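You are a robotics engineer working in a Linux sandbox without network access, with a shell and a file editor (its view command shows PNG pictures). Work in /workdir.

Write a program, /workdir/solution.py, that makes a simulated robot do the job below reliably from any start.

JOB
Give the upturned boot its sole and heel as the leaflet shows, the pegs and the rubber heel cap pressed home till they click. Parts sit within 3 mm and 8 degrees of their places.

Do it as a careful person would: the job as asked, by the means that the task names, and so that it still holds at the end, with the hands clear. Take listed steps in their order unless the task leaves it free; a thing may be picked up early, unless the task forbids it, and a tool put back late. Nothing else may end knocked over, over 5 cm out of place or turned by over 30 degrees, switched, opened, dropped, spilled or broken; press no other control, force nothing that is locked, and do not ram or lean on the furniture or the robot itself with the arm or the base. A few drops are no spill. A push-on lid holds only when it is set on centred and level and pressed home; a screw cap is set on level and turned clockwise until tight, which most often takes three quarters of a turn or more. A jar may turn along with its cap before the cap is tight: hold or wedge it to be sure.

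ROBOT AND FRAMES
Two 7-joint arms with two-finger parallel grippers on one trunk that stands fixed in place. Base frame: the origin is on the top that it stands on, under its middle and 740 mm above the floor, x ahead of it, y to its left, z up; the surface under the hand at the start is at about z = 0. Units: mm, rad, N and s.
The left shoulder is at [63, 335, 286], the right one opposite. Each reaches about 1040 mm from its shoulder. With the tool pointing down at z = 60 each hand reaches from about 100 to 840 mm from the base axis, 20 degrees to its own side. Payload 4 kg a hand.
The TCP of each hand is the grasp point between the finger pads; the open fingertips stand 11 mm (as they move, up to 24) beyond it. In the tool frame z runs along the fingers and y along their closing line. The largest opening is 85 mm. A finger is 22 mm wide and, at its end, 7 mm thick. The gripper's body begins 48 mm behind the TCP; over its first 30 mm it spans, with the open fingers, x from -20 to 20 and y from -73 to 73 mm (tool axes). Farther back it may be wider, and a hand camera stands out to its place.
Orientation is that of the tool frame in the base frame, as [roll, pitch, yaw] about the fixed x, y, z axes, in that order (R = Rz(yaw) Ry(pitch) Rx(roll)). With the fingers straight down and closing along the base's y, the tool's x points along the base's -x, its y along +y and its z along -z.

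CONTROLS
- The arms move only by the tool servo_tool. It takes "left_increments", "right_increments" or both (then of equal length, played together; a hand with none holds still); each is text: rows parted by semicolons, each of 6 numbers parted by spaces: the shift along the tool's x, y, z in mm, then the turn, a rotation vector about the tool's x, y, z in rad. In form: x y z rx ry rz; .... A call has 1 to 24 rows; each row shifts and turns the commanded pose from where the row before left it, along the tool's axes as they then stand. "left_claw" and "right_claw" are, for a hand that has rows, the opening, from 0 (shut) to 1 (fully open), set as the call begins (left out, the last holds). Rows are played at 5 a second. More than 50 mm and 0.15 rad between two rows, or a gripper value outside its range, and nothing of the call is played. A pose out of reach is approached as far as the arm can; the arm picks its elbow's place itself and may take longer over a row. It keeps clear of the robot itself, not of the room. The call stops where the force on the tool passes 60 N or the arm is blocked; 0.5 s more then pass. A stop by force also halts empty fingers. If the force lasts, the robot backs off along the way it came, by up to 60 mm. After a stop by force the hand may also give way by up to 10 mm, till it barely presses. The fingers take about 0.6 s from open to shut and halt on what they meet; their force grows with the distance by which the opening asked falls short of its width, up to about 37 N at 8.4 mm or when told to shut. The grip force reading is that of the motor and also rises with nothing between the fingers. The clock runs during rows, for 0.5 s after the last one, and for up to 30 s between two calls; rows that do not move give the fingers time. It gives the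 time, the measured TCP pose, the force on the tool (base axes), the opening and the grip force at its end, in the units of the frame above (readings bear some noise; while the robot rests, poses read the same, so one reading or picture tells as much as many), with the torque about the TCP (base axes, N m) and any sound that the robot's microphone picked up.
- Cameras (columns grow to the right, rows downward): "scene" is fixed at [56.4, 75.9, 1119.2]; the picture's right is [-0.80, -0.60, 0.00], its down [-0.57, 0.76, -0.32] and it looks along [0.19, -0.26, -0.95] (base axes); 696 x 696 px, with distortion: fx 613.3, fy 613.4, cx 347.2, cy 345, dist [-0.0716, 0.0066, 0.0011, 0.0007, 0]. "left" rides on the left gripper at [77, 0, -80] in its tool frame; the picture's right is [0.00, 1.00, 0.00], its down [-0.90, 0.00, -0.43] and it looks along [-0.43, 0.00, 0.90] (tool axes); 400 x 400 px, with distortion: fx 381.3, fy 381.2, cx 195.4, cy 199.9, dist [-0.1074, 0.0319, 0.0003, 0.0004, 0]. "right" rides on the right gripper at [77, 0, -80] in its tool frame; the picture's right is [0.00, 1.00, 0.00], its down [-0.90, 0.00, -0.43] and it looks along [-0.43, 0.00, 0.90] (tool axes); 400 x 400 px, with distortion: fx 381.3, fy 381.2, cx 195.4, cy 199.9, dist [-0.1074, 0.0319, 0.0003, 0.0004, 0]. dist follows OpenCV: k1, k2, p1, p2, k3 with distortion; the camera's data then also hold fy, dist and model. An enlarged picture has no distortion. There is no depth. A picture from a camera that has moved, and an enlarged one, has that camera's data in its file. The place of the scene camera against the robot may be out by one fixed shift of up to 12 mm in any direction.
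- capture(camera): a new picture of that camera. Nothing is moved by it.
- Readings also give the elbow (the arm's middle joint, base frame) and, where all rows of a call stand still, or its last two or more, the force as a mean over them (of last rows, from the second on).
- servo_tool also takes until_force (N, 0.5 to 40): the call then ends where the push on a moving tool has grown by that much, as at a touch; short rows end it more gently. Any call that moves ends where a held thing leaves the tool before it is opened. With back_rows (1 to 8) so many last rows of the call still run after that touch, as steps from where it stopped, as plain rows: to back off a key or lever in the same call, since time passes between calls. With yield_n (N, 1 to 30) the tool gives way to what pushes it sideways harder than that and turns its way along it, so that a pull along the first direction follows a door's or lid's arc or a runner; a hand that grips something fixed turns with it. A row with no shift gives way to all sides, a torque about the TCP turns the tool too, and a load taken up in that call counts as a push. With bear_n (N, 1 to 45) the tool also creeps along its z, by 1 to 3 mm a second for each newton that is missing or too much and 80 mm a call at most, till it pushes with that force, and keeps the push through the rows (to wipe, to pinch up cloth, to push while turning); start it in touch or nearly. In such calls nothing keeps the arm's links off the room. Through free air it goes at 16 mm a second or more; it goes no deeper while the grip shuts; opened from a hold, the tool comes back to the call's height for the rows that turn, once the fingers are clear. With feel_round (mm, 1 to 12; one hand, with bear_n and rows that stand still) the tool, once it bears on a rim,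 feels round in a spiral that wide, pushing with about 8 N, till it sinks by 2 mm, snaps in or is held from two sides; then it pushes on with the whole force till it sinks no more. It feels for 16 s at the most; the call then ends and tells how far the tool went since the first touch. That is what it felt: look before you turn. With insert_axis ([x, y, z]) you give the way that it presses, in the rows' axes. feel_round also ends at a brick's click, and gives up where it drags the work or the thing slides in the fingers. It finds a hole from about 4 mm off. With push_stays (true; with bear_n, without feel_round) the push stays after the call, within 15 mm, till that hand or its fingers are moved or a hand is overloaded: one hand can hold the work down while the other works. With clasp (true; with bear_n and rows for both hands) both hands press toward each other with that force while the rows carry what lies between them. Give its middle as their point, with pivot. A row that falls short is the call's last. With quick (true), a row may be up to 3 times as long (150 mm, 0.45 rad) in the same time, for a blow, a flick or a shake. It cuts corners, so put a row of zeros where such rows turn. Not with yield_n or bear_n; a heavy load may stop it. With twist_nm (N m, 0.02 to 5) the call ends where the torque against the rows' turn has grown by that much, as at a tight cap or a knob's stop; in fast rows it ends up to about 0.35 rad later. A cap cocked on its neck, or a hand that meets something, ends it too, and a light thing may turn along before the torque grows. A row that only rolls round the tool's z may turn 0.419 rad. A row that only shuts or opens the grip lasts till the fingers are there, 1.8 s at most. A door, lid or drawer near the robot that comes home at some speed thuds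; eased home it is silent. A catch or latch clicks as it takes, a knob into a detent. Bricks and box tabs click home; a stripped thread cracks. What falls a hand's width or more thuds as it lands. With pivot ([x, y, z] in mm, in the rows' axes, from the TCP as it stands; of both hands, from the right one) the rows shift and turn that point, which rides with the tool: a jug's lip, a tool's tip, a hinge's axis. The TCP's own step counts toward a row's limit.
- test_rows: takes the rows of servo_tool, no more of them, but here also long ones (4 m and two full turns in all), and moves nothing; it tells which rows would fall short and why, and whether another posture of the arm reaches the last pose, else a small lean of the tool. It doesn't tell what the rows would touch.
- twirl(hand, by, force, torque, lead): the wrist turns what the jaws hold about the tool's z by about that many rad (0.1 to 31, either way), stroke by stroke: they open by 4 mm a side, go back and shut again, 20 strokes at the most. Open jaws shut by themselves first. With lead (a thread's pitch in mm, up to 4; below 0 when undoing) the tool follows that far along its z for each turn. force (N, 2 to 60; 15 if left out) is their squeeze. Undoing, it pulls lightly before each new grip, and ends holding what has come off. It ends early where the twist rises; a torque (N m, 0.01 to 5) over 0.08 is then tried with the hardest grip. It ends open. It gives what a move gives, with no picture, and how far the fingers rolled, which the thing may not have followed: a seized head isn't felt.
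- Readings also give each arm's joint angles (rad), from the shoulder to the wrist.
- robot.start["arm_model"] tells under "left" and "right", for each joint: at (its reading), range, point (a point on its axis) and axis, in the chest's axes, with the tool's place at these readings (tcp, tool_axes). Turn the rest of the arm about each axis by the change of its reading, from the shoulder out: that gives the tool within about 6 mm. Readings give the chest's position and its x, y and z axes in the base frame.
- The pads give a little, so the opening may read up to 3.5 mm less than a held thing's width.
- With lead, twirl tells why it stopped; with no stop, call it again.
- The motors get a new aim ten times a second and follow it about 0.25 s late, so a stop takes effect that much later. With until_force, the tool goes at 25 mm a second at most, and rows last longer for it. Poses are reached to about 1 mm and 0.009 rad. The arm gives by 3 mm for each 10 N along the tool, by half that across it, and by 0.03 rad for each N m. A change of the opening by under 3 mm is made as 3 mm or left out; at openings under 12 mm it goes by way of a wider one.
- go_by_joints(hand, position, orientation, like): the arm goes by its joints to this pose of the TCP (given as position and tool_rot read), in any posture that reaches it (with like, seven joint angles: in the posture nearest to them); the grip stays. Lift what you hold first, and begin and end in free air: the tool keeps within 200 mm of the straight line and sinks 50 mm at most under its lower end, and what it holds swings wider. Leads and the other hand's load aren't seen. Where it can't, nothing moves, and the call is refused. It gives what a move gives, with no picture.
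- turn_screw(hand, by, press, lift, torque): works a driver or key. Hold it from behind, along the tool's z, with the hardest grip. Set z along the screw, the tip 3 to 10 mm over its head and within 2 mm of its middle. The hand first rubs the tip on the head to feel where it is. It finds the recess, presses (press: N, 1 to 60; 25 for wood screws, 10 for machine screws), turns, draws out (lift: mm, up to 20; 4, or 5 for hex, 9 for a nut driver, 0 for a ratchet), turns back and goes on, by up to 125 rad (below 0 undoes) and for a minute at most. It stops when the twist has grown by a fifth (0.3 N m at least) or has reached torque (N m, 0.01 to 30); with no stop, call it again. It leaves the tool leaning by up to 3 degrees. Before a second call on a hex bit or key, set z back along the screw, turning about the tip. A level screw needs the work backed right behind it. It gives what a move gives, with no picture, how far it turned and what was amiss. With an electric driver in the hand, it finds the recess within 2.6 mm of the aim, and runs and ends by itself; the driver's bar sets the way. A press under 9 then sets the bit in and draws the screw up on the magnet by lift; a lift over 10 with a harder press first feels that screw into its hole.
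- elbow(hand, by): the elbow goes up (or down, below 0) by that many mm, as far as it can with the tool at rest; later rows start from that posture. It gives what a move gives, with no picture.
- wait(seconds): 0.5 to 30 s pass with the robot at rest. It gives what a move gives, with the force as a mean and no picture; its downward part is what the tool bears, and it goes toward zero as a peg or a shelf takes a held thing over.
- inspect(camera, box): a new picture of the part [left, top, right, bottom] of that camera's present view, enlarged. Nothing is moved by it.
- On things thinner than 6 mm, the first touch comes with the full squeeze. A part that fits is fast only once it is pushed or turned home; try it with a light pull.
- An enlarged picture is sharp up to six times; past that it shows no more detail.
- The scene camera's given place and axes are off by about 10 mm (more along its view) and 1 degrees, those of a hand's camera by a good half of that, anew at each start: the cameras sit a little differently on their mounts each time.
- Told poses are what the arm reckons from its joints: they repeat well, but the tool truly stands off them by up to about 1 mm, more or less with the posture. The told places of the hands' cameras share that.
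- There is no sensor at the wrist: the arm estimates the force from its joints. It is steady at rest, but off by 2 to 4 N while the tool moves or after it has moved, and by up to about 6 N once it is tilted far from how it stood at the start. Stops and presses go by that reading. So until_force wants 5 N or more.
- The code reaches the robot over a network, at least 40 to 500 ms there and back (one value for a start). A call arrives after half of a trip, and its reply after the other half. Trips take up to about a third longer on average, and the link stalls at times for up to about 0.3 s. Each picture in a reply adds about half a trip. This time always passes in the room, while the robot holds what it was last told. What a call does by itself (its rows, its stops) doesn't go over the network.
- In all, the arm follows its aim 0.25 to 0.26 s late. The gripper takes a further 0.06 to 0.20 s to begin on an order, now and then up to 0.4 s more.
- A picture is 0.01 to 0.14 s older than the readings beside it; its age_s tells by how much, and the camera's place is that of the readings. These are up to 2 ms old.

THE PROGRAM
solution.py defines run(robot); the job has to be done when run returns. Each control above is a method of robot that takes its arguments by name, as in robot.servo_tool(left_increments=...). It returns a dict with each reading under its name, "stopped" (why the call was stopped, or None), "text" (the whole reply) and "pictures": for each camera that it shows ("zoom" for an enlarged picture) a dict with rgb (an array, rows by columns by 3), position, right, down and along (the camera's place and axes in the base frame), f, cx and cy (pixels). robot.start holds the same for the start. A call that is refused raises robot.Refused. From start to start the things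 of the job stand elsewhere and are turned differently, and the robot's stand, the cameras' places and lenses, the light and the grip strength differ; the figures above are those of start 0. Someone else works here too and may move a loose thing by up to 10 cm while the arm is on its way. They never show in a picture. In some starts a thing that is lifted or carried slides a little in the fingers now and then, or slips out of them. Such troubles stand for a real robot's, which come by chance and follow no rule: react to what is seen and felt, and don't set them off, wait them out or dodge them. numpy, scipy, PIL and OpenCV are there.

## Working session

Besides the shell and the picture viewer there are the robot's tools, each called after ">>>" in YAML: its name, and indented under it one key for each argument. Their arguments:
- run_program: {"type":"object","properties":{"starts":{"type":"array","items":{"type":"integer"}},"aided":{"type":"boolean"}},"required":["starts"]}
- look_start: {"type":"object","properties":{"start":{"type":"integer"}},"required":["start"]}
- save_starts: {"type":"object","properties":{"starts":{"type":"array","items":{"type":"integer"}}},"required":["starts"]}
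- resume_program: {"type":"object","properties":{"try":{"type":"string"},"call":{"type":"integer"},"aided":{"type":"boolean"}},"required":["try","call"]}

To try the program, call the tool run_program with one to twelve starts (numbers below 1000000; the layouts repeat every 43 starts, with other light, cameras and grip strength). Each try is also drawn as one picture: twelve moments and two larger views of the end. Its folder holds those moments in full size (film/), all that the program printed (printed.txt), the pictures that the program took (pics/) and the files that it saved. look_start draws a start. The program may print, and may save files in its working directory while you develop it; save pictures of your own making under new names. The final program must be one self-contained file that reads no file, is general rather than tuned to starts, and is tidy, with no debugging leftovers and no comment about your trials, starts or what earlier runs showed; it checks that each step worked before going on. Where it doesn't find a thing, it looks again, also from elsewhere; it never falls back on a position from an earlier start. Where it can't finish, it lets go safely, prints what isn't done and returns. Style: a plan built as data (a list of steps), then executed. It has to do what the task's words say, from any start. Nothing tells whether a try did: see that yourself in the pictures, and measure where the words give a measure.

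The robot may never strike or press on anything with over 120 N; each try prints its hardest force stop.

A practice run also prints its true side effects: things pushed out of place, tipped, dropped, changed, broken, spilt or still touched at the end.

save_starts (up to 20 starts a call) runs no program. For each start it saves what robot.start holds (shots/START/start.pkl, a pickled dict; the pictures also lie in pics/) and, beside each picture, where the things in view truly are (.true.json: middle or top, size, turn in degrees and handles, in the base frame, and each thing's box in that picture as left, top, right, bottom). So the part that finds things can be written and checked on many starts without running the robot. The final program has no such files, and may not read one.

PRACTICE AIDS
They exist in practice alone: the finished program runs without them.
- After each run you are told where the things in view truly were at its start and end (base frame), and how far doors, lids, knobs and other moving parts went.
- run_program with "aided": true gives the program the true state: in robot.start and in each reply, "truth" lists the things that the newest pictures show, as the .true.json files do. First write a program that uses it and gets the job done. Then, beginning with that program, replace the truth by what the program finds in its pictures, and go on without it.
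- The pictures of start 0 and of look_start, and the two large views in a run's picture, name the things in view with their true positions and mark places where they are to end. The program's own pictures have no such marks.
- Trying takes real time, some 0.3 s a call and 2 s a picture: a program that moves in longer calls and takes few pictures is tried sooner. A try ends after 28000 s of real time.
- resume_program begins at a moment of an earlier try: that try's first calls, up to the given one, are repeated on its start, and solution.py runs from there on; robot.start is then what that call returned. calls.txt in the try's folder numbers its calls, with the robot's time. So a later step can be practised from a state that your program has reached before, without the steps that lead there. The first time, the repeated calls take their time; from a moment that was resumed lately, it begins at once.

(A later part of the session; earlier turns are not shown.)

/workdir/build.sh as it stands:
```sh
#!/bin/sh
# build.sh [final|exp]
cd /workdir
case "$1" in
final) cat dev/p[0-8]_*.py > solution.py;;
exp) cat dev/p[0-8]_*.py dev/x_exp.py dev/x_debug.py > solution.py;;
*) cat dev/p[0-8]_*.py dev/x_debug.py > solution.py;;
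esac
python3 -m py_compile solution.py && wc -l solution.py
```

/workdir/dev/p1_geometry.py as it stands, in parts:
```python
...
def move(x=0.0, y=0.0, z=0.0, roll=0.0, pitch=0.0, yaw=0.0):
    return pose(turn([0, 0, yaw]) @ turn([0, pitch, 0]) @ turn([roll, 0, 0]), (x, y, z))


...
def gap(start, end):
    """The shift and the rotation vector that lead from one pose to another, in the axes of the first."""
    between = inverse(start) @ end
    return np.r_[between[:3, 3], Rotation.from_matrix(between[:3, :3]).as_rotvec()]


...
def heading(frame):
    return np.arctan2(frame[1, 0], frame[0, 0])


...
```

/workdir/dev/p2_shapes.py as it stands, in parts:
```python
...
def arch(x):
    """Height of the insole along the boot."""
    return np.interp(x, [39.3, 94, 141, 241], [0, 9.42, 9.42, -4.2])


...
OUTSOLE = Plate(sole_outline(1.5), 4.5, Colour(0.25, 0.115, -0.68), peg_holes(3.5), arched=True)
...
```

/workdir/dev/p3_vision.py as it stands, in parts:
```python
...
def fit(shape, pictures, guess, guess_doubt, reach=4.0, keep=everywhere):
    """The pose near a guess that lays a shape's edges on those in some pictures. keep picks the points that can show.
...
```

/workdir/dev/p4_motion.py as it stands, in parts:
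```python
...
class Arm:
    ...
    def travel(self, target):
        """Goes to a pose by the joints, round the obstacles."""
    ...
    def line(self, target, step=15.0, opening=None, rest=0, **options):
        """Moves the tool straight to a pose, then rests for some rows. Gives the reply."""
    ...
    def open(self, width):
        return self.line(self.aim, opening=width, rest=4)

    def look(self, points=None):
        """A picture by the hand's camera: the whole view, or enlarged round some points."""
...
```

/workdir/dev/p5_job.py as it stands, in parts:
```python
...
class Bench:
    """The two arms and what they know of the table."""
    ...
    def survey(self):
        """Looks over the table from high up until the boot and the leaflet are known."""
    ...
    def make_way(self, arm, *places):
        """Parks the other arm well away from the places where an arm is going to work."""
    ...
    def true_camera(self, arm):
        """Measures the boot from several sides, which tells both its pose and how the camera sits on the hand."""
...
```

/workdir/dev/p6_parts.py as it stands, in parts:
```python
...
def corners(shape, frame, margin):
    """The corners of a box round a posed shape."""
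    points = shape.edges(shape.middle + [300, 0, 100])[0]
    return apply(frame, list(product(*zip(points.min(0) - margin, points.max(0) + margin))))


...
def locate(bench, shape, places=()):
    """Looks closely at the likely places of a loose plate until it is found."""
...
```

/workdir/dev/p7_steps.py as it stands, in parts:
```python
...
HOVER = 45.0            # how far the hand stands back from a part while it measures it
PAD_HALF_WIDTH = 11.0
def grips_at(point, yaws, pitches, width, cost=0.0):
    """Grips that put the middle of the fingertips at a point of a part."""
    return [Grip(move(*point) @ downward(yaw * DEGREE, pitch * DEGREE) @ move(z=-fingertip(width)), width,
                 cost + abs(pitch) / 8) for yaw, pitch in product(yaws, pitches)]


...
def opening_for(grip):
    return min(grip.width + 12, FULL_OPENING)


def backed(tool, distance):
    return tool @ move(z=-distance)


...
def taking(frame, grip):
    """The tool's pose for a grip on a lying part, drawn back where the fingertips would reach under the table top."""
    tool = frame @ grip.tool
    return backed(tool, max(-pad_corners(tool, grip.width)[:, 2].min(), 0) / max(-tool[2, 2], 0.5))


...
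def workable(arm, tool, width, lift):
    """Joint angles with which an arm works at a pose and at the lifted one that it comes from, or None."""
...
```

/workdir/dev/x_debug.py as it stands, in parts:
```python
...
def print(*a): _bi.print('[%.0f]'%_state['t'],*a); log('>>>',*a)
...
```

```bash
cd /workdir && cat dev/p6_parts.py dev/p7_steps.py dev/p8_run.py
```

```text
# ----------------------------------------------------------------------------------------------------- finding parts

Sighting = namedtuple("Sighting", "pose doubt pictures")
PEDESTAL = 17.0         # height at which the small parts are laid out


def corners(shape, frame, margin):
    """The corners of a box round a posed shape."""
    points = shape.edges(shape.middle + [300, 0, 100])[0]
    return apply(frame, list(product(*zip(points.min(0) - margin, points.max(0) + margin))))


def tilted(shape, frame, **angles):
    return frame @ move(*shape.middle, **angles) @ move(*-shape.middle)


def guesses(shape, level):
    """Poses, with their doubts, in which a plate may lie where its colour was seen."""
    if shape is PEG_BLOCK:
        yield level, doubt(5, 5, 0.3, 0.005, 0.005, 0.1)
    elif shape.arched:
        for pitch, yaw in product((0, -0.3, 0.3), (0, np.pi)):
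            yield tilted(shape, level, yaw=yaw, pitch=pitch), doubt(10, 10, 15, 0.25, 0.25, 0.1)
    else:
        yield level, doubt(5, 5, 10, 0.01, 0.01, 0.1)
        for roll, pitch in ((0, 0), (0.3, 0), (-0.3, 0), (0, 0.3), (0, -0.3)):
            yield tilted(shape, level, roll=roll, pitch=pitch), doubt(5, 5, 10, 0.2, 0.2, 0.2)


def recognise(shape, picture, point, radius):
    """The sighting of a loose plate near a point in a picture, or None."""
    best, support = None, 0.7
    for hint in spot(shape, picture, point[2], point, radius, count=2):
        for guess, spread in guesses(shape, hint.pose) if hint.score > 0.3 else ():
            found = fit(shape, [picture], guess, spread, 3 + shape.size / 30)
            if found.support > support:
                best, support = Sighting(found.pose, spread + doubt(0, 0, 0, 0.02, 0.02, 0), [picture]), found.support + 0.03
            if found.support > 0.9:
                return best
    return best


def leads(bench, shape, places):
    """Points where a plate may lie: the given ones, then what pictures hint at, with new pictures as they run out."""
    height = PEDESTAL + shape.thickness if shape.size < 100 else 16
    read, faint = [], []
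    yield from places
    while True:
        unread = [picture for picture in bench.overviews if picture not in read]
        if unread:
            read.append(unread[-1])
            hints = [hint for hint in spot(shape, unread[-1], height) if hint.score > 0.35]
            faint = sorted(faint + [hint for hint in hints if hint.score <= 0.6], key=lambda hint: hint.score)[-4:]
            yield from (apply(hint.pose, shape.middle) for hint in hints if hint.score > 0.6)
        elif faint:
            yield apply(faint.pop().pose, shape.middle)
        elif not bench.explore(places[0] if places else bench.room.boot[:3, 3]):
            return


def locate(bench, shape, places=()):
    """Looks closely at the likely places of a loose plate until it is found."""
    tried = []
    for point in leads(bench, shape, places):
        if all(length(point - other) > 50 for other in tried) and bench.room.leaflet_distance(point[None])[0] > -25:
            tried.append(point)
            arm = bench.view(point, 190 + 0.55 * shape.size)
            found = arm and recognise(shape, bench.take_in(arm.look()), point, 40 if point[2] < 100 else 90)
            if found:
                return found
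    raise Trouble("it was not found")


def above_block(points):
    return points[..., 2] > 14


def locate_peg(bench):
    """The peg in the block that is handiest to take."""
    block, _, (picture,) = locate(bench, PEG_BLOCK)
    slots = [block @ move(x, 0, 4.0) for x in (-40, 0, 40)]
    likeness = picture.likeness(PEG.colour)
    slots = [slot for slot in slots if picture.sample(likeness, apply(slot, PEG.inner[-8:, None]))[0].mean() > 0.25]
    if not slots:
        raise Trouble("no peg is left in the block")
    slot = max(slots, key=lambda slot: length(slot[:3, 3] - bench.right.linkage.shoulder))
    return Sighting(slot, doubt(1, 1, 0.7, 0.015, 0.015, 0.01), [])


# ------------------------------------------------------------------------------------------------------------- grips

Grip = namedtuple("Grip", "tool width cost")    # the tool's pose in the part's frame
HOVER = 45.0            # how far the hand stands back from a part while it measures it
PAD_HALF_WIDTH = 11.0


def grips_at(point, yaws, pitches, width, cost=0.0):
    """Grips that put the middle of the fingertips at a point of a part."""
    return [Grip(move(*point) @ downward(yaw * DEGREE, pitch * DEGREE) @ move(z=-fingertip(width)), width,
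                 cost + abs(pitch) / 8) for yaw, pitch in product(yaws, pitches)]


def heel_grips(shape):
    """Between the flat front and the round back."""
    back = shape.outline[:, 0].min()
    return grips_at(((back + BREAST) / 2, 0, 0.8), (90, -90), (0, 8, -8, 18, -18), BREAST - back)


def sole_grips(shape):
    """Across the sole, best at the waist with the camera over the holes."""
    grips = []
    for x, cost in ((55, 0), (66, 0.4), (40, 0.6), (112, 3)):
        sides = shape.outline[np.abs(shape.outline[:, 0] - x) < PAD_HALF_WIDTH, 1]
        place = move(x, (sides.max() + sides.min()) / 2, arch(x), pitch=-np.arctan2(arch(x + 11) - arch(x - 11), 22))
        for yaw, extra in ((180, 0), (0, 1.5)):
            for grip in grips_at((0, 0, -1.5), (yaw,), (0, 10, -10, 20, -20, 32, -32), np.ptp(sides), cost + extra):
                grips.append(grip._replace(tool=place @ grip.tool))
    return grips


def opening_for(grip):
    return min(grip.width + 12, FULL_OPENING)


def backed(tool, distance):
    return tool @ move(z=-distance)


def pad_corners(tool, width):
    return apply(tool, list(product((-PAD_HALF_WIDTH, PAD_HALF_WIDTH), (-width / 2, width / 2), [fingertip(width)])))


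def taking(frame, grip):
    """The tool's pose for a grip on a lying part, drawn back where the fingertips would reach under the table top."""
    tool = frame @ grip.tool
    return backed(tool, max(-pad_corners(tool, grip.width)[:, 2].min(), 0) / max(-tool[2, 2], 0.5))


def release_height(step, held, width):
    """How far over its seat a held part is let go, so that the fingertips stay clear of what is under them."""
    tips = pad_corners(inverse(held), width)
    return max(step.rim + 0.6 - np.min(tips[:, 2] - step.shape.arched * arch(tips[:, 0])), 0.3)


def workable(arm, tool, width, lift):
    """Joint angles with which an arm works at a pose and at the lifted one that it comes from, or None."""
    angles = arm.linkage.solve(tool)
    before = None if angles is None else arm.linkage.solve(lift)
    if before is None or np.abs(angles - before).max() > 0.6:
        return None
    for frame, joints in ((tool, angles), (lift, before)):
        if arm.clearance(arm.balls(joints, width, frame, loaded=False)[PAD_BALLS:], floor=0, alone=True) < 1.5:
            return None
    return angles


def strain(angles):
    return 0.25 * abs(angles[6]) + abs(angles[2]) + abs(angles[4])


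def seating(bench, arm, step, held, width):
    """The pose on the boot, of all that look alike, in which an arm puts a held part most handily, or None."""
    choices = []
    for twin in step.twins:
        seat = bench.boots[arm.name] @ step.seat @ twin
        tool = seat @ inverse(held)
        angles = workable(arm, raised(tool, release_height(step, held, width)), width + 8, raised(tool, step.entry + 14))
        if angles is not None:
            choices.append((strain(angles), seat))
    return min(choices, key=lambda choice: choice[0])[1] if choices else None


# ---------------------------------------------------------------------------------------------------------- handling

ATTEMPTS = 8


class Fitter:
    """Carries out one step of the plan, and starts over from what it sees wherever something goes amiss."""

    def __init__(self, bench, step):
        self.bench, self.step, self.shape = bench, step, step.shape
        self.arm = None
        self.held = None        # the part's pose in the hand, while it is held
        self.origin = None      # the tool's pose when it took the part
        self.places = []        # where the part was last known to be
        self.spoiled = {}       # how often each grip has been tried

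    def run(self):
        for _ in range(ATTEMPTS):
            try:
                return self.attempt()
            except Trouble as trouble:
                print(f"{self.step.name}: {trouble}")
                self.recover()
        raise Trouble(f"the {self.step.name} could not be fitted")

    def attempt(self):
        if self.held is None:
            found = locate_peg(self.bench) if self.shape is PEG else locate(self.bench, self.shape, self.places)
            self.places = [apply(found.pose, self.shape.middle)]
            if not self.step.push and self.in_place(found.pose):
                return
            self.pick(found)
        seat = self.bring()
        self.step.lower(self, seat)
        self.let_go()
        self.places = [apply(seat, self.shape.middle)]
        if self.step.push and not self.arm.clicked:
            self.press(seat)
        self.check(seat)

    def recover(self):
        """Finds out whether the part is still held, and takes the hand up into free air."""
        arm = self.arm
        self.bench.unseen = TABLE_GRID
        if self.held is not None:
            arm.open(0)
            if arm.width < 2.5:
                self.held, arm.load = None, NO_BALLS
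                self.places = [arm.tool[:3, 3] * [1, 1, 0] + 10 * UP, apply(self.bench.room.boot, BOOT.middle + 10 * UP)]
        if arm is not None and arm.clearance(arm.balls(arm.angles, arm.width)) < 5:
            arm.line(raised(arm.aim, 35), 6, until_force=15)

    def in_place(self, frame):
        """Whether a part with this pose sits where it belongs."""
        about = move(*self.shape.middle)
        for twin in self.step.twins:
            miss = gap(self.bench.boots[self.bench.active.name] @ self.step.seat @ twin @ about, frame @ about)
            if length(miss[:2]) < 2.2 and abs(miss[2]) < 2.6 and length(miss[3:]) < 4 * DEGREE:
                return True
        return False

    def choose_grip(self, frame):
        """The arm and the grip that suit best both for taking the part where it lies and for putting it in place."""
        choices = []
        for arm, (number, grip) in product(self.bench.arms.values(), enumerate(self.step.grips)):
            tool = taking(frame, grip)
            angles = workable(arm, tool, opening_for(grip), backed(tool, HOVER))
            if angles is not None:
                cost = grip.cost + strain(angles) + 1.5 * (arm is not self.bench.active)
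                choices.append((cost + self.spoiled.get(number, 0), arm, number, inverse(tool) @ frame))
        for _, arm, number, held in sorted(choices, key=lambda choice: choice[0]):
            if seating(self.bench, arm, self.step, held, self.step.grips[number].width) is not None:
                self.spoiled[number] = self.spoiled.get(number, 0) + 1
                return arm, self.step.grips[number]
        raise Trouble("no hand can take it where it lies")

    def pick(self, found):
        shape = self.shape
        arm, grip = self.choose_grip(found.pose)
        self.arm = arm
        self.bench.make_way(arm, found.pose[:3, 3], self.bench.room.boot[:3, 3])
        arm.travel(backed(taking(found.pose, grip), HOVER))
        arm.open(opening_for(grip))
        pictures = found.pictures + [arm.look(corners(shape, found.pose, 8))]
        found = fit(shape, pictures, found.pose, found.doubt, 4, above_block if shape is PEG else everywhere)
        if found.support < 0.65:
            raise Trouble("it no longer lies where it was seen")
        tool = taking(found.pose, grip)
        arm.glide(backed(tool, 22), until_force=15)
        arm.line(tool, 3, until_force=8)
        if gap(arm.tool, tool)[2] > 3.5:
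            raise Trouble("the fingers met something on their way down")
        arm.open(0)
        if abs(arm.width - grip.width + 1) > 4:
            arm.open(opening_for(grip))
            raise Trouble("the fingers did not close on it")
        self.held, self.origin = inverse(arm.tool) @ found.pose, arm.aim
        arm.load = np.c_[apply(self.held, shape.inner[::4]), np.full(len(shape.inner[::4]), 4)]
        arm.glide(raised(arm.aim, 50), 8)

    def measure(self):
        """Measures how the part sits in the fingers, which it may have slid in."""
        arm, shape = self.arm, self.shape
        frame, tips = arm.tool @ self.held, move(z=-fingertip(arm.width)) @ self.held @ move(*shape.middle)
        picture = arm.look(corners(shape, frame, 10))
        best = None
        for give in (1, 5):
            spread = doubt_at(tips, doubt(give, 0.5, 0.6 * give, 0.015, 0.03 * give, 0.009))
            found = fit(shape, [picture], frame, spread, 2 + give)
            best = found if best is None or found.support > best.support + 0.1 else best
            if best.support > 0.85:
                break
        if best.support < 0.5:
            self.put_back()
            raise Trouble("it was not seen in the hand")
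        self.held = inverse(arm.tool) @ best.pose

    def bring(self):
        """Carries the part to just over its seat. Gives the seat."""
        arm, step = self.arm, self.step
        self.measure()
        seat = seating(self.bench, arm, step, self.held, arm.width)
        if seat is None:
            self.put_back()
            raise Trouble("it could not be put in its place as it was held")
        arm.travel(raised(seat @ inverse(self.held), step.entry + 20))
        self.measure()
        arm.glide(raised(seat @ inverse(self.held), step.entry + 4), 6, until_force=8)
        return seat

    def lay(self, seat):
        """Lets the part down over the pegs or its pocket."""
        arm = self.arm
        tool = raised(seat @ inverse(self.held), release_height(self.step, self.held, arm.width))
        arm.line(tool, 1.5, until_force=6)
        if arm.tool[2, 3] - tool[2, 3] > 3:
            raise Trouble("it met something on its way down")

    def plug(self, seat):
        """Feels the part into its seat and pushes it home."""
        arm = self.arm
        arm.clicked = False
        down = -arm.aim[2, :3]
        reply = arm.line(arm.aim, rest=2, bear_n=self.step.push, feel_round=4, insert_axis=down.tolist())
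        if not arm.clicked and "sank" not in str(reply["stopped"]):
            raise Trouble("it did not find its way in")

    def press(self, seat):
        """Pushes the part home with the shut fingertips."""
        arm = self.arm
        top = apply(seat, self.step.crown)
        tool = move(*top) @ downward(heading(arm.aim)) @ move(y=3.5 * (self.shape is PEG), z=-fingertip(0))
        arm.open(0)
        arm.glide(raised(tool, 12), 8)
        for force in (self.step.push + 10, 40):
            if not arm.clicked:
                arm.line(raised(tool, -0.8 * force), 1.5, until_force=force)
                arm.line(raised(tool, 12), 8)
        arm.glide(raised(tool, HOVER), opening=40)
        if not arm.clicked:
            raise Trouble("it did not click")

    def let_go(self):
        arm = self.arm
        arm.open(arm.width + 9)
        self.held, arm.load = None, NO_BALLS
        arm.glide(raised(arm.aim, HOVER))

    def put_back(self):
        """Sets the part down where it was taken from."""
        self.arm.travel(raised(self.origin, 60))
        self.arm.line(self.origin, 3, until_force=6)
        self.let_go()

    def check(self, seat):
        """Makes sure by a picture that the part sits where it belongs."""
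        keep = above_block if self.shape is PEG else everywhere
        picture = self.arm.look(corners(self.shape, seat, 8))
        found = fit(self.shape, [picture], seat, doubt(1, 1, 1 if self.step.push else 4, 0.03, 0.03, 0.04), 3, keep)
        if self.step.push and self.arm.clicked:
            return
        if found.support < 0.7 or not self.in_place(found.pose):
            raise Trouble("it does not sit right")


# -------------------------------------------------------------------------------------------------------------- plan

# seat: the part's pose on the boot; twins: the turns that leave it looking the same; entry: how far over the seat it
# first meets the boot; rim: the height of what lies under the fingers; lower: how it is let down; push and crown: the
# force that makes it click and where that is put.
Step = namedtuple("Step", "name shape seat twins grips entry rim lower push crown", defaults=(Fitter.lay, 0, None))
HALF_TURNS = [move(), move(yaw=np.pi)]


def peg_step(number):
    yaws = range(0, 360, 15)
    grips = grips_at((0, 0, PEG_LENGTH - 14), yaws, (0, 10, -10, 20, -20, 30, -30), 2 * PEG_RADIUS)
    return Step(f"peg {number + 1}", PEG, move(*HOLES[number], -PEG_DEPTH), [move(yaw=yaw * DEGREE) for yaw in yaws],
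                grips, PEG_DEPTH, PEG_DEPTH, Fitter.plug, 15, PEG_LENGTH * UP)


def layer_step(name, shape, height):
    grips = sole_grips(shape) if shape.arched else heel_grips(shape)
    return Step(name, shape, move(z=height), [move()], grips, PEG_TOP - height, 0)


PLAN = [
    peg_step(0),
    peg_step(1),
    peg_step(2),
    Step("steel shank", SHANK, move(66.5, 0, arch(66.5), pitch=-RAMP) @ move(z=-6), HALF_TURNS,
         grips_at((0, 0, -1), (0, 180), (0, 8, -8, 18, -18), 12), 8, 6),
    Step("cork filler", CORK, move(118, 3.5, arch(118) - 4), HALF_TURNS,
         grips_at((0, 0, 1), (0, 180), (0, 8, -8, 18, -18), 40) + grips_at((0, 0, 1), (90, -90), (0, 8, -8), 42), 4, 4),
    layer_step("leather midsole", MIDSOLE, 0),
    layer_step("rubber outsole", OUTSOLE, 4),
    layer_step("brown heel lift", BROWN_LIFT, 8.5),
    layer_step("cream heel lift", CREAM_LIFT, 12.9),
    layer_step("red heel lift", RED_LIFT, 17.3),
    layer_step("rubber heel cap", CAP, 21.7)._replace(lower=Fitter.plug, push=20, crown=(*HEEL_MIDDLE, CAP.thickness)),
]


def run(robot):
    bench, remaining, fitter = Bench(robot), list(PLAN), None
    try:
        bench.survey()
        for arm in bench.arms.values():
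            bench.true_camera(arm)
        while remaining:
            fitter = Fitter(bench, remaining[0])
            fitter.run()
            if remaining.pop(0).shape is PEG:
                bench.room.pegs.append(fitter.step.seat[:2, 3])
        print("The sole and the heel are fitted.")
    except Trouble as trouble:
        print(f"Stopped because {trouble}. Not done: {', '.join(step.name for step in remaining)}.")
    if fitter is not None and fitter.held is not None:
        fitter.put_back()
    bench.active.line(raised(bench.active.aim, 60), until_force=10)
```

```bash
cd /workdir && cat dev/x_debug.py dev/x_exp.py dev/lg.sh dev/dv.py dev/truth.py dev/lib.py; ls runs; nproc; free -g
```

```text
# ---- development harness
import pickle as _pk, time as _time, traceback as _tb, builtins as _bi
np.set_printoptions(linewidth=200, suppress=True, precision=2)
_log=open('log.txt','w'); _state={'t':0,'calls':0}; _sum=[]
def log(*a): _bi.print(*a,file=_log); _log.flush()
def print(*a): _bi.print('[%.0f]'%_state['t'],*a); log('>>>',*a)
def show(T): return '(%.2f %.2f %.2f | %.2f %.2f %.2f)'%(*T[:3,3],*np.degrees(Rotation.from_matrix(T[:3,:3]).as_euler('xyz')))
_NAME={id(v):k for k,v in list(globals().items()) if isinstance(v,(Plate,Peg))}
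_pics=[]; _fits=[]; _rooms=[]
_pinit=Picture.__init__
def _init(self,data,lens,tool=None,width=None,*a,**k):
    _pinit(self,data,lens,tool,width,*a,**k); self.n=len(_pics)
    _pics.append(dict(data=data,tool=tool,width=width,error=lens.error.copy(),hue=lens.table_hue.copy()))
Picture.__init__=_init
_fit=fit
def fit(shape,picture,guess,guess_doubt,*a,**k):
    f=_fit(shape,picture,guess,guess_doubt,*a,**k)
    _fits.append((_NAME.get(id(shape)),[p.n for p in picture],guess,guess_doubt,tuple(f),[p.lens.error.copy() for p in picture],a[0] if a else 4))
    g=gap(guess@move(*shape.middle),f.pose@move(*shape.middle))
    log('   fit%d %s p%s %s sup %.2f moved %s'%(len(_fits)-1,_NAME.get(id(shape)),[p.n for p in picture],show(f.pose),f.support,g*[1,1,1,57.3,57.3,57.3]))
    return f
_call=Arm.call
def _c(self,control,**a):
    r=_call(self,control,**a); self._last=(control,a,r); _state['t']=r['t']; _state['calls']+=1; return r
Arm.call=_c
def _wrap(name):
    f=getattr(Arm,name)
    def g(self,target,*a,**k):
        try: return f(self,target,*a,**k)
        finally:
            if hasattr(self,'_last'):
                c,aa,r=self._last; e=gap(target,self.tool)
                extra=' '.join(l for l in r['text'].split('\n') if not l.startswith(('left_','right_','left joints','right joints','chest','t:','stopped')))
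                log('  %s %s t%.0f #%d %s err %s w%.1f F%s %s %s %s'%(self.name[0],name,r['t'],_state['calls']+len(_pics)-2,target[:3,3].round(1),e*[1,1,1,57.3,57.3,57.3],self.width,self.force.round(0),{a:(round(float(b),1) if np.isscalar(b) else '') for a,b in k.items() if a!='rest'} or '',(r['stopped'] or '')[:150],extra))
    setattr(Arm,name,g)
_wrap('line'); _wrap('travel')
_frun=Fitter.run
def _fr(self):
    log('STEP',self.step.name); return _frun(self)
Fitter.run=_fr
_cg=Fitter.choose_grip
def _cgw(self,frame):
    b=self.bench; r=b.room
    _rooms.append(dict(step=self.step.name,frame=frame,room={k:v for k,v in vars(r).items() if k not in('table','paper_edge')},boots=dict(b.boots),active=b.active.name,arms={n:(a.angles,a.tool,a.width) for n,a in b.arms.items()}))
    out=_cg(self,frame); log('  grip',out[0].name,show(out[1].tool),'cost %.1f'%out[1].cost); return out
Fitter.choose_grip=_cgw
_run=run
def run(robot):
    t=_time.time()
    try: _run(robot)
    except Exception: print(_tb.format_exc()[-700:])
    _pk.dump((_pics,_fits),open('debug.pkl','wb')); _pk.dump((_rooms,{k:v for k,v in robot.start.items()}),open('rooms.pkl','wb')); print('pictures',len(_pics),'real %.0f'%(_time.time()-t))


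import pickle
class Proxy:
    def __init__(s,robot,start): s._r=robot; s.start=start
    def __getattr__(s,k): return getattr(s._r,k)
def run(robot):
    rooms,start=pickle.load(open('/workdir/runs/017_start13/rooms.pkl','rb'))
    st=[r for r in rooms if r['step']=='rubber outsole'][0]
    bench=Bench(Proxy(robot,start)); vars(bench.room).update(st['room']); bench.boots=st['boots']
    for a in bench.arms.values(): a.read(robot.start); a.aim=a.tool
    arm=bench.left
    def say(tag,r): print(tag,r['t'],r['left_position'],r['left_ft_force'],r['left_width'],r['left_grip_force'],r['stopped'],r.get('heard'))
    say('shut',arm.open(0))
    held=inverse(arm.tool)@move(320.68,50.75,8.8,3.06*DEGREE,2.44*DEGREE,51.48*DEGREE)
    say('up',arm.line(raised(arm.aim,50),8))
    say('wait',arm.call('wait',seconds=15))
    robot.capture(camera='left')
    seat=bench.boots['left']@move(z=4)
    for z in (70,):
        arm.travel(raised(seat@inverse(held),z)); print(arm.width)
    robot.capture(camera='left')
    for z in (50,40,32,27,24,21,18,12,6):
        say(z,arm.line(raised(seat@inverse(held),z),3,rest=2))
        if z in (27,12): robot.capture(camera='left')
#!/bin/sh
# lg.sh RUN_startN 'step regex' [max lines]
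awk -v p="$2" '/^STEP/{on=($0~p)} on' /workdir/runs/$1/log.txt | sed -e 's/stopped in row/row/; s/(right hand)//; s/(left hand)//; s/; the commanded pose.*line, as[a-z ]*//; s/; the commanded pose is now the measured one//; s/the force on the tool changed by as much as was asked/FORCE/; s/  */ /g' | cut -c1-${4:-210} | head -${3:-60}
from lib import *
def load(run):
    d=glob.glob(f'/workdir/runs/{run}*/debug.pkl')[-1] if '_' not in run else f'/workdir/runs/{run}/debug.pkl'
    return pickle.load(open(d,'rb'))
def pic(P,n,error=None):
    r=P[n]; l=Lens(); l.error=r['error'] if error is None else error; l.table_hue=r['hue']; p=Picture(r['data'],l,r['tool'],r['width']); return p
if __name__=='__main__':
    P,F=load(sys.argv[1]); ims=[]
    for a in sys.argv[2:]:
        if a[0]=='p': im=pic(P,int(a[1:])).rgb*1.2
        else:
            k=0 if a[-1]=='a' else -1; name,n,g,gd,f,e=F[int(a.rstrip('a'))][:6]; im=drawn(pic(P,n[k],e[k]),globals()[name],f[0])
        im=np.ascontiguousarray(im); cv2.putText(im,a,(3,16),0,0.6,(255,0,0),2); ims.append(im)
    sheet(ims,'/workdir/pics/a.png',min(4,len(ims)),380,1)
import json,numpy as np
def truth(n):
    T={}
    for cam in ('scene','left','right'):
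        pegs=[]
        for t in json.load(open(f'/workdir/shots/{n%43}/pics/000_{cam}.true.json'))['things']:
            if t['name']=='beech peg': pegs.append(t)
            else: T[t['name']]=t
        if len(pegs)>len(T.get('pegs',[])): T['pegs']=pegs
    return T
if __name__=='__main__':
  for n in range(43):
    T=truth(n); L=T.get('leaflet'); s=f'{n:2d} '
    if L:
        a=np.radians(L['yaw']+90); nv=np.array([np.cos(a),np.sin(a)]); lv=np.array([-nv[1],nv[0]]); c=np.array(L['centre'][:2])-96*nv
        s+='L(%d,%d,%d) '%(*c,L['yaw'])
        for k in ('leather midsole','rubber outsole'):
            t=T.get(k)
            if not t: s+='   -   '; continue
            d=np.array([np.cos(np.radians(t['yaw'])),np.sin(np.radians(t['yaw']))]); w=np.array(t['centre'][:2])-22*d
            s+=' | w(%4d,%4d) rel(%4d,%4d) y%4d t%2d z%2d'%(*w,(w-c)@nv,(w-c)@lv,t['yaw'],t['tilt'],t['centre'][2])
        t=T.get('cream heel lift')
        if t: w=np.array(t['centre'][:2]); s+=' | cream(%d,%d)'%((w-c)@nv,(w-c)@lv)
        if 'pegs' in T: s+=' peg(%d,%d)'%tuple(T['pegs'][0]['centre'][:2])
    print(s)
import sys,glob,pickle,json,time
sys.path.insert(0,'/workdir/dev')
for f in sorted(glob.glob('/workdir/dev/p[0-8]_*.py')): exec(compile(open(f).read(),f,'exec'))
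np.set_printoptions(linewidth=200,suppress=True,precision=2)
from vd import sheet
from truth import truth
def drawn(p,shape,T,col=(0,255,255)):
    im=p.rgb.copy()*1.2; P=shape.edges(apply(inverse(T),p.camera[:3,3]))[0]
    for u in p.project(apply(T,P)): cv2.circle(im,tuple(np.round(u*8).astype(int).tolist()),6,col,-1,cv2.LINE_AA,3)
    return im
def show(T): return '(%.2f %.2f %.2f | %.2f %.2f %.2f)'%(*T[:3,3],*np.degrees(Rotation.from_matrix(T[:3,:3]).as_euler('xyz')))
NAMES={'leather midsole':MIDSOLE,'rubber outsole':OUTSOLE,'brown heel lift':BROWN_LIFT,'cream heel lift':CREAM_LIFT,'red heel lift':RED_LIFT,'steel shank':SHANK,'cork filler':CORK,'rubber heel cap':CAP}
002_start1
005_start4
006_start4
007_start17
008_start17
009_start17
010_start12
010_start2
010_start33
010_start41
010_start7
010_start9
011_start17
011_start7
012_start17
013_start17
014_start17
015_start17
016_start17
017_start0
017_start13
017_start17
017_start5
018_start13
019_start13
020_start13
2
               total        used        free      shared  buff/cache   available
Mem:               3           0           3           0           0           3
Swap:              0           0           0
```

View /workdir/start0/pics/000_scene.png

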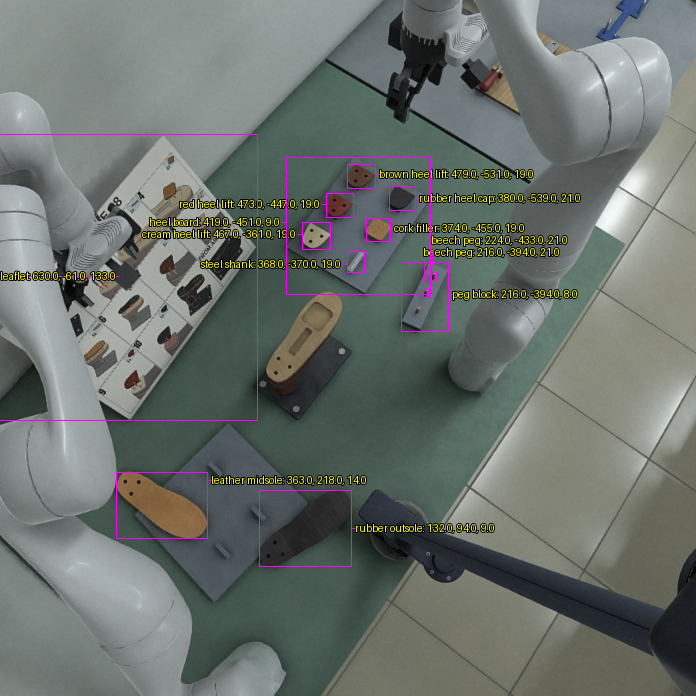

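```bash
cd /workdir && dev/lg.sh 017_start17 'outsole' 45 190; echo; dev/lg.sh 017_start13 'outsole' 14 190; python3 dev/truth.py | cut -c1-170 | head -43
```

```text
STEP rubber outsole
 r travel t480 #238 [ 293.9 -195. 330. ] err [-0.07 0.07 0.1 0.09 0.23 0.09] w67.3 F[-1. -0. -1.] 
 l travel t485 #239 [282.4 296.1 212.4] err [-0.31 -0.16 0.11 -0.04 -0. 0.19] w85.3 F[ 1. -1. 1.] 
 fit74 OUTSOLE p[68] (243.32 244.92 -0.42 | -2.96 -4.09 51.59) sup 0.90 moved [-5.59 -0.19 0.58 -3.05 -4.03 -2.51]
 grip right (51.86 -1.24 20.95 | 180.00 9.77 180.00) cost 0.0
 l travel t491 #241 [389.2 520. 660. ] err [ 0.08 -0.27 -0.19 -0.26 -0.29 0.07] w85.3 F[ 1. -2. 1.] 
 r travel t502 #243 [266.1 277.2 67.8] err [ 0.5 -0.36 0.35 0.2 -0.23 0.23] w67.3 F[-1. 0. -1.] 
 r line t503 #244 [266.1 277.2 67.8] err [ 0.32 -0.47 -0.11 0.2 -0.23 0.23] w67.3 F[-1. 0. -1.] {'opening': 67.7} 
 fit75 OUTSOLE p[68, 69] (244.26 246.37 0.03 | -3.23 -2.82 51.64) sup 0.89 moved [ 1.98 0.36 -1.43 -0.27 1.26 0.11]
 r line t505 #246 [271.9 283.1 45. ] err [ 0.32 0.2 -0.1 0.2 -0.03 -0.08] w67.3 F[-2. -2. -0.] {'until_force': 15.0} 
 r line t507 #247 [275.8 286.1 23.5] err [-0.17 -0.24 0.61 0.2 -0.14 -0.08] w67.3 F[-1. -1. 0.] {'until_force': 8.0} 
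 r line t509 #248 [275.8 286.1 23.5] err [-1.03 -0.41 -1.34 0.1 -0.14 -0.02] w55.7 F[ 0. -1. 2.] {'opening': 0.0} 
 r line t511 #249 [275.8 286.1 73.5] err [-0.61 0.39 -0.35 0.1 -0.03 -0.03] w55.7 F[-1. -0. -1.] 
 fit76 OUTSOLE p[70] (244.81 246.45 49.88 | -3.72 -2.06 52.33) sup 0.93 moved [ 0.79 -0.07 -0.11 -0.46 0.61 0.72]
 r travel t521 #252 [315.3 75.1 211.4] err [-0.12 0.7 0.43 0.04 0.03 -0.07] w55.7 F[-2. 0. -2.] 
 fit77 OUTSOLE p[71] (316.46 126.93 188.95 | -0.31 0.21 -90.13) sup 0.98 moved [-0.27 -0.9 -0.08 -0.26 0.17 0. ]
 r line t522 #254 [316.2 74.9 195.4] err [ 0.19 -0.36 0.36 0.27 0.2 -0.23] w55.7 F[-2. -0. -1.] {'until_force': 8.0} 
 r line t526 #255 [316.2 74.9 170.2] err [ 0.96 0.52 1.1 0.12 -0.2 -0.12] w55.7 F[-1. -0. -2.] {'until_force': 6.0} 
 r line t528 #256 [316.2 74.9 170.2] err [ 0.96 0.62 1.11 0.12 -0.2 -0.12] w65.2 F[-0. -0. -1.] {'opening': 64.7} 
 r line t529 #257 [316.2 74.9 215.2] err [-0.04 0.05 0.17 0.12 -0.14 -0.12] w65.2 F[-0. 0. -2.] 
 fit78 OUTSOLE p[72] (317.37 127.48 145.57 | -0.03 -0.08 -89.96) sup 0.90 moved [-0.68 0.91 -0.97 -0.03 -0.08 0.23]

STEP rubber outsole
 r travel t346 #156 [ 320.8 -259.9 330. ] err [-0.88 0.57 -0.5 -0.09 0.17 -0.13] w64.9 F[ 1. 1. -1.] 
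 l travel t350 #157 [363.8 130. 217.2] err [-0.1 0.24 0.53 -0.06 -0. -0.08] w15.0 F[ 1. -1. -0.] 
 fit49 OUTSOLE p[50] (320.60 50.81 7.84 | 2.36 1.87 51.34) sup 0.94 moved [ 0.09 -1.38 0.68 2.4 1.81 -2.7 ]
 grip left (62.96 -0.93 22.27 | 180.00 -9.77 0.00) cost 1.9
 l travel t358 #159 [359.4 93.4 72.5] err [ 0.29 -0.22 0.48 0.11 0.02 0.05] w15.0 F[-1. -1. -0.] 
 l line t360 #160 [359.4 93.4 72.5] err [ 0.16 -0.24 0.36 0.11 0.02 0.05] w70.7 F[-1. -1. -0.] {'opening': 70.3} 
 fit50 OUTSOLE p[50, 51] (320.68 50.75 8.80 | 3.06 2.44 51.48) sup 0.94 moved [ 0.09 -0.02 0.17 0.69 0.58 0.12]
 l line t361 #162 [361.2 96.5 50.1] err [-0.03 -0.42 -0.1 -0.19 0.19 0.07] w70.7 F[-1. -0. 1.] {'until_force': 15.0} 
 l line t363 #163 [362.1 99.4 28.3] err [-0.09 -0.87 1.03 -0.08 0.19 0.07] w70.7 F[-0. -3. -1.] {'until_force': 8.0} 
 l line t366 #164 [362.1 99.4 28.3] err [ 0.39 0.23 -0.38 -0.01 0.07 -0.04] w28.9 F[ 1. -1. 1.] {'opening': 0.0} 
 l line t367 #165 [362.1 99.4 28.3] err [ 0.1 0.17 0.29 -0.01 0.07 -0.04] w70.0 F[-0. -2. -1.] {'opening': 70.3} 
>>> rubber outsole: the fingers did not close on it
 l line t369 #166 [362.1 99.4 63.3] err [-0.75 0.22 0.18 -0.06 0.02 -0.03] w70.0 F[ 0. -2. -2.] {'until_force': 15.0} 
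 0 L(534,-69,-85)  | w( 384, 220) rel(-123, 301) y-173 t 2 z14 | w( 138, 114) rel(-377, 218) y-108 t11 z 9 | cream(-92,-284) peg(216,-394)
 1 L(463,227,-88)  | w( 169, 245) rel(-292,  27) y  91 t 2 z 5 | w( 180,  81) rel(-287,-136) y-169 t 6 z12 | cream(-37,-354) peg(202,-35)
 2 L(551,-155,-89)  | w( 189, 158) rel(-356, 320) y-127 t 8 z10 | w( 420, -93) rel(-129,  64) y-104 t 2 z 6 | cream(-110,-154)
 3 L(495,-34,-92)    -    | w( 193, 282) rel(-312, 306) y -58 t 1 z 9 | cream(-71,-158) peg(189,-225)
 4 L(552,66,-90)  | w( 214, 292) rel(-337, 226) y   1 t 1 z 8 | w( 387,  47) rel(-164, -18) y  -3 t 7 z13 | cream(-100,-247) peg(156,-71)
 5 L(486,-47,-85)  | w( 383, 147) rel( -85, 203) y -84 t26 z23 | w( 172,  99) rel(-300, 173) y 109 t 9 z 9 | cream(-30,-294) peg(158,-220)
 6 L(540,51,-94)  | w( 238, 367) rel(-322, 293) y-177 t11 z16 | w( 130, 175) rel(-417,  94) y -38 t 2 z 6 | cream(-87,-219)
 7 L(286,204,-45)  | w( 206, 163) rel( -85,  27) y-152 t 1 z 9 | w(-149,  84) rel(-392, 223) y-152 t 6 z11 | cream(-108,-174) peg(72,-124)
 8 L(549,16,-92)  | w( 463,  38) rel( -86,  18) y-106 t 2 z 5 | w( 119, 202) rel(-435, 171) y  11 t11 z18 | cream(-71,-257) peg(134,-110)
 9 L(550,185,-89)  | w( 408, 447) rel(-136, 264) y-105 t 0 z25 | w( 189, 491) rel(-354, 312) y -23 t 1 z 9 | cream(-92,-185) peg(133,-7)
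10 L(493,158,-90)  | w( 276, 255) rel(-216,  97) y  -6 t 2 z 5 | w( 217, 507) rel(-275, 349) y -94 t 1 z15 | cream(-82,-179) peg(141,20)
11 L(471,85,-90)  | w( 291, 434) rel(-179, 349) y -80 t 1 z15 | w( 316, 154) rel(-154,  69) y  94 t 9 z18 | cream(-76,-203)
12 L(537,98,-89)  | w( 280, 392) rel(-251, 299) y-167 t 0 z15 | w( 247, 212) rel(-287, 118) y 121 t 4 z24 | cream(-87,-255)
13 L(495,88,-90)  | w( 121, 109) rel(-373,  21) y  12 t 1 z 7 | w( 356,  95) rel(-138,   7) y  51 t 4 z14 | cream(-96,-301) peg(76,-158)
14 L(475,87,-94)  | w( 371, 279) rel(-116, 183) y  97 t 6 z11 | w(  81, 159) rel(-397,  44) y -38 t 1 z 7 | cream(-45,-302) peg(205,-214)
15 L(528,213,-84)  | w( 179, 161) rel(-352, -16) y  86 t 2 z 5 | w( 170, 436) rel(-333, 258) y  -9 t 9 z12 | cream(-101,-273) peg(251,-26)
16 L(495,67,-90)  | w( 401, 233) rel( -93, 166) y-166 t 7 z11 | w( 148, 150) rel(-346,  83) y -95 t 2 z 6 | cream(-67,-180) peg(99,-39)
17 L(545,67,-90)  | w( 161, 108) rel(-383,  41) y -56 t 2 z 5 | w( 278, 290) rel(-266, 223) y  52 t 4 z12 | cream(-72,-236) peg(240,-117)
18 L(545,-6,-91)  | w( 483,  89) rel( -62,  94) y  97 t 1 z 8 | w( 264, 158) rel(-283, 160) y   1 t 1 z 9 | cream(-69,-194) peg(275,-150)
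19 L(537,202,-90)  | w( 403, 482) rel(-133, 280) y-128 t 4 z13 | w( 247, 214) rel(-289,  12) y 101 t18 z15 | cream(-69,-297) peg(136,-11)
20 L(550,68,-89)  | w( 366, 309) rel(-179, 244) y -86 t24 z23 | w( 183,  33) rel(-367, -28) y  18 t 1 z10 | cream(-75,-256) peg(240,-86)
21 L(536,177,-91)  | w( 305, 501) rel(-236, 319) y 101 t10 z18 | w( 251, 305) rel(-286, 123) y 169 t 2 z 6 | cream(-61,-182)
22 L(498,24,-89)  | w( 429, 414) rel( -62, 391) y  63 t15 z17 | w( 269, 338) rel(-222, 318) y-126 t 9 z16 | cream(-85,-111)
23 L(552,112,-91)  | w( 219, 323) rel(-336, 205) y  77 t10 z 9 | w( 186,  25) rel(-364, -93) y  18 t 1 z10 | cream(-76,-222) peg(205,-156)
24 L(452,17,-89)  | w( 322, 107) rel(-128,  92) y 120 t 1 z 7 | w( 121, 108) rel(-328,  96) y-174 t 7 z12 | cream(-110,-89) peg(125,-201)
25 L(545,67,-90)  | w( 510, 379) rel( -34, 312) y 146 t 5 z12 | w( 227, 323) rel(-317, 256) y -94 t 2 z 6 | cream(-60,-194)
26 L(497,54,-91)  | w( 286, 394) rel(-216, 335) y-140 t10 z18 | w( 121,   6) rel(-374, -55) y  72 t 2 z 6 | cream(-57,-231) peg(200,-152)
27 L(491,69,-89)  | w( 335, 196) rel(-152, 129) y  82 t27 z21 | w( 149,  29) rel(-342, -34) y -61 t 1 z10 | cream(-100,-250) peg(100,-152)
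28 L(546,121,-91)  | w( 471, 321) rel( -77, 198) y-116 t11 z14 | w( 296, 403) rel(-254, 277) y-132 t14 z15 | cream(-94,-306) peg(238,-123)
29 L(545,74,-88)  | w( 446,  50) rel( -99, -20) y-136 t 5 z11 | w( 240, 217) rel(-299, 153) y 135 t 6 z11 | cream(-94,-233) peg(145,-105)
30 L(545,268,-92)  | w( 227, 169) rel(-314,-110) y  93 t 2 z 5 | w( 444, 251) rel( -99, -20) y-173 t 2 z11 | cream(-69,-319) peg(219,-81)
31 L(537,58,-90)  | w( 354, 375) rel(-182, 317) y -83 t15 z22 | w( 172, 206) rel(-364, 148) y  -9 t 1 z 9 | cream(-68,-223)
32 L(477,-38,-90)  | w( 306, 336) rel(-170, 374) y  26 t 0 z15 | w( 146,  84) rel(-330, 122) y-112 t 2 z 6 | cream(-87,-159)
33 L(196,288,-44)  | w( 209, 158) rel( -84, -99) y-131 t 1 z 9 | w(-152, 167) rel(-329, 166) y  46 t13 z18 | cream(-65,-328)
34 L(499,204,-89)  | w( 421, 439) rel( -73, 236) y 104 t13 z13 | w( 223, 454) rel(-271, 255) y-157 t10 z14 | cream(-16,-281) peg(162,-7)
35 L(543,73,-91)  | w( 442, 138) rel(-101,  62) y-143 t 1 z 9 | w( 247, 200) rel(-297, 121) y  76 t 4 z 9 | cream(-80,-233) peg(134,-51)
36 L(547,61,-92)  | w( 494, 349) rel( -63, 285) y  98 t16 z14 | w( 269, 236) rel(-284, 165) y 120 t 8 z10 | cream(-65,-242) peg(208,-164)
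37 L(545,67,-90)  | w( 488,  51) rel( -56, -15) y  93 t 2 z 5 | w( 137, 172) rel(-407, 105) y-132 t 5 z 9 | cream(-95,-215) peg(217,-71)
38 L(551,67,-89)  | w( 364, 373) rel(-180, 309) y  29 t10 z17 | w( 187,  72) rel(-363,  11) y 154 t 2 z 6 | cream(-82,-175) peg(174,-107)
39 L(550,160,-90)  | w( 407, 343) rel(-142, 183) y   7 t 3 z12 | w( 295, 474) rel(-254, 314) y  96 t16 z17 | cream(-102,-201) peg(244,-14)
40 L(497,267,-78)  | w( 361, 424) rel(-100, 182) y -85 t 0 z25 | w( 174, 431) rel(-281, 227) y  12 t 4 z13 | cream(-71,-259) peg(219,13)
41 L(550,-136,-89)  | w( 393, 209) rel(-150, 349) y-115 t 1 z15 | w( 164, 125) rel(-381, 269) y 133 t 7 z10 | cream(-104,-147) peg(182,-328)
42 L(550,2,-88)  | w( 305, 118) rel(-240, 123) y   5 t17 z12 | w( 206, 281) rel(-334, 290) y  -6 t10 z12 | cream(-70,-154) peg(185,-236)
```

```bash
cd /workdir && cat > dev/x_exp.py <<'EOF'


def run(robot):
    bench=Bench(robot); bench.survey()
    for arm in bench.arms.values(): bench.true_camera(arm)
    found=locate(bench,OUTSOLE); shape=OUTSOLE
    for arm in bench.arms.values():
        out=[]
        for x,yaws in ((55,(180,)),(55,(0,)),(112,(180,0)),(18,(180,0)),(82,(180,0))):
            sides = shape.outline[np.abs(shape.outline[:, 0] - x) < PAD_HALF_WIDTH, 1]
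            place = move(x, (sides.max() + sides.min()) / 2, arch(x), pitch=-np.arctan2(arch(x + 11) - arch(x - 11), 22))
            for g in grips_at((0,0,-1.5),yaws,(0,10,-10,20,-20),np.ptp(sides)):
                g=g._replace(tool=place@g.tool); tool=taking(found.pose,g)
                if workable(arm,tool,opening_for(g),backed(tool,HOVER)) is None: continue
                try:
                    bench.make_way(arm,tool[:3,3])
                    arm.travel(backed(tool,HOVER)); arm.open(opening_for(g))
                    f=fit(shape,found.pictures+[arm.look(corners(shape,found.pose,8))],found.pose,found.doubt,4)
                    tool=taking(f.pose,g)
                    arm.line(tool,5,until_force=8); e=gap(arm.tool,tool)[2]
                    arm.open(0); w=arm.width
                    arm.open(opening_for(g)); arm.line(backed(tool,HOVER))
                    out.append('x%d y%d p%d: %.1f/%.1f e%.0f'%(x,np.degrees(heading(g.tool)),np.degrees(np.arcsin(g.tool[0,2])),w,g.width,e))
                except Trouble as t: out.append(str(t)[:40])
                break
        _bi.print(arm.name,out)
EOF
./build.sh exp
```

```text
1442 solution.py
```

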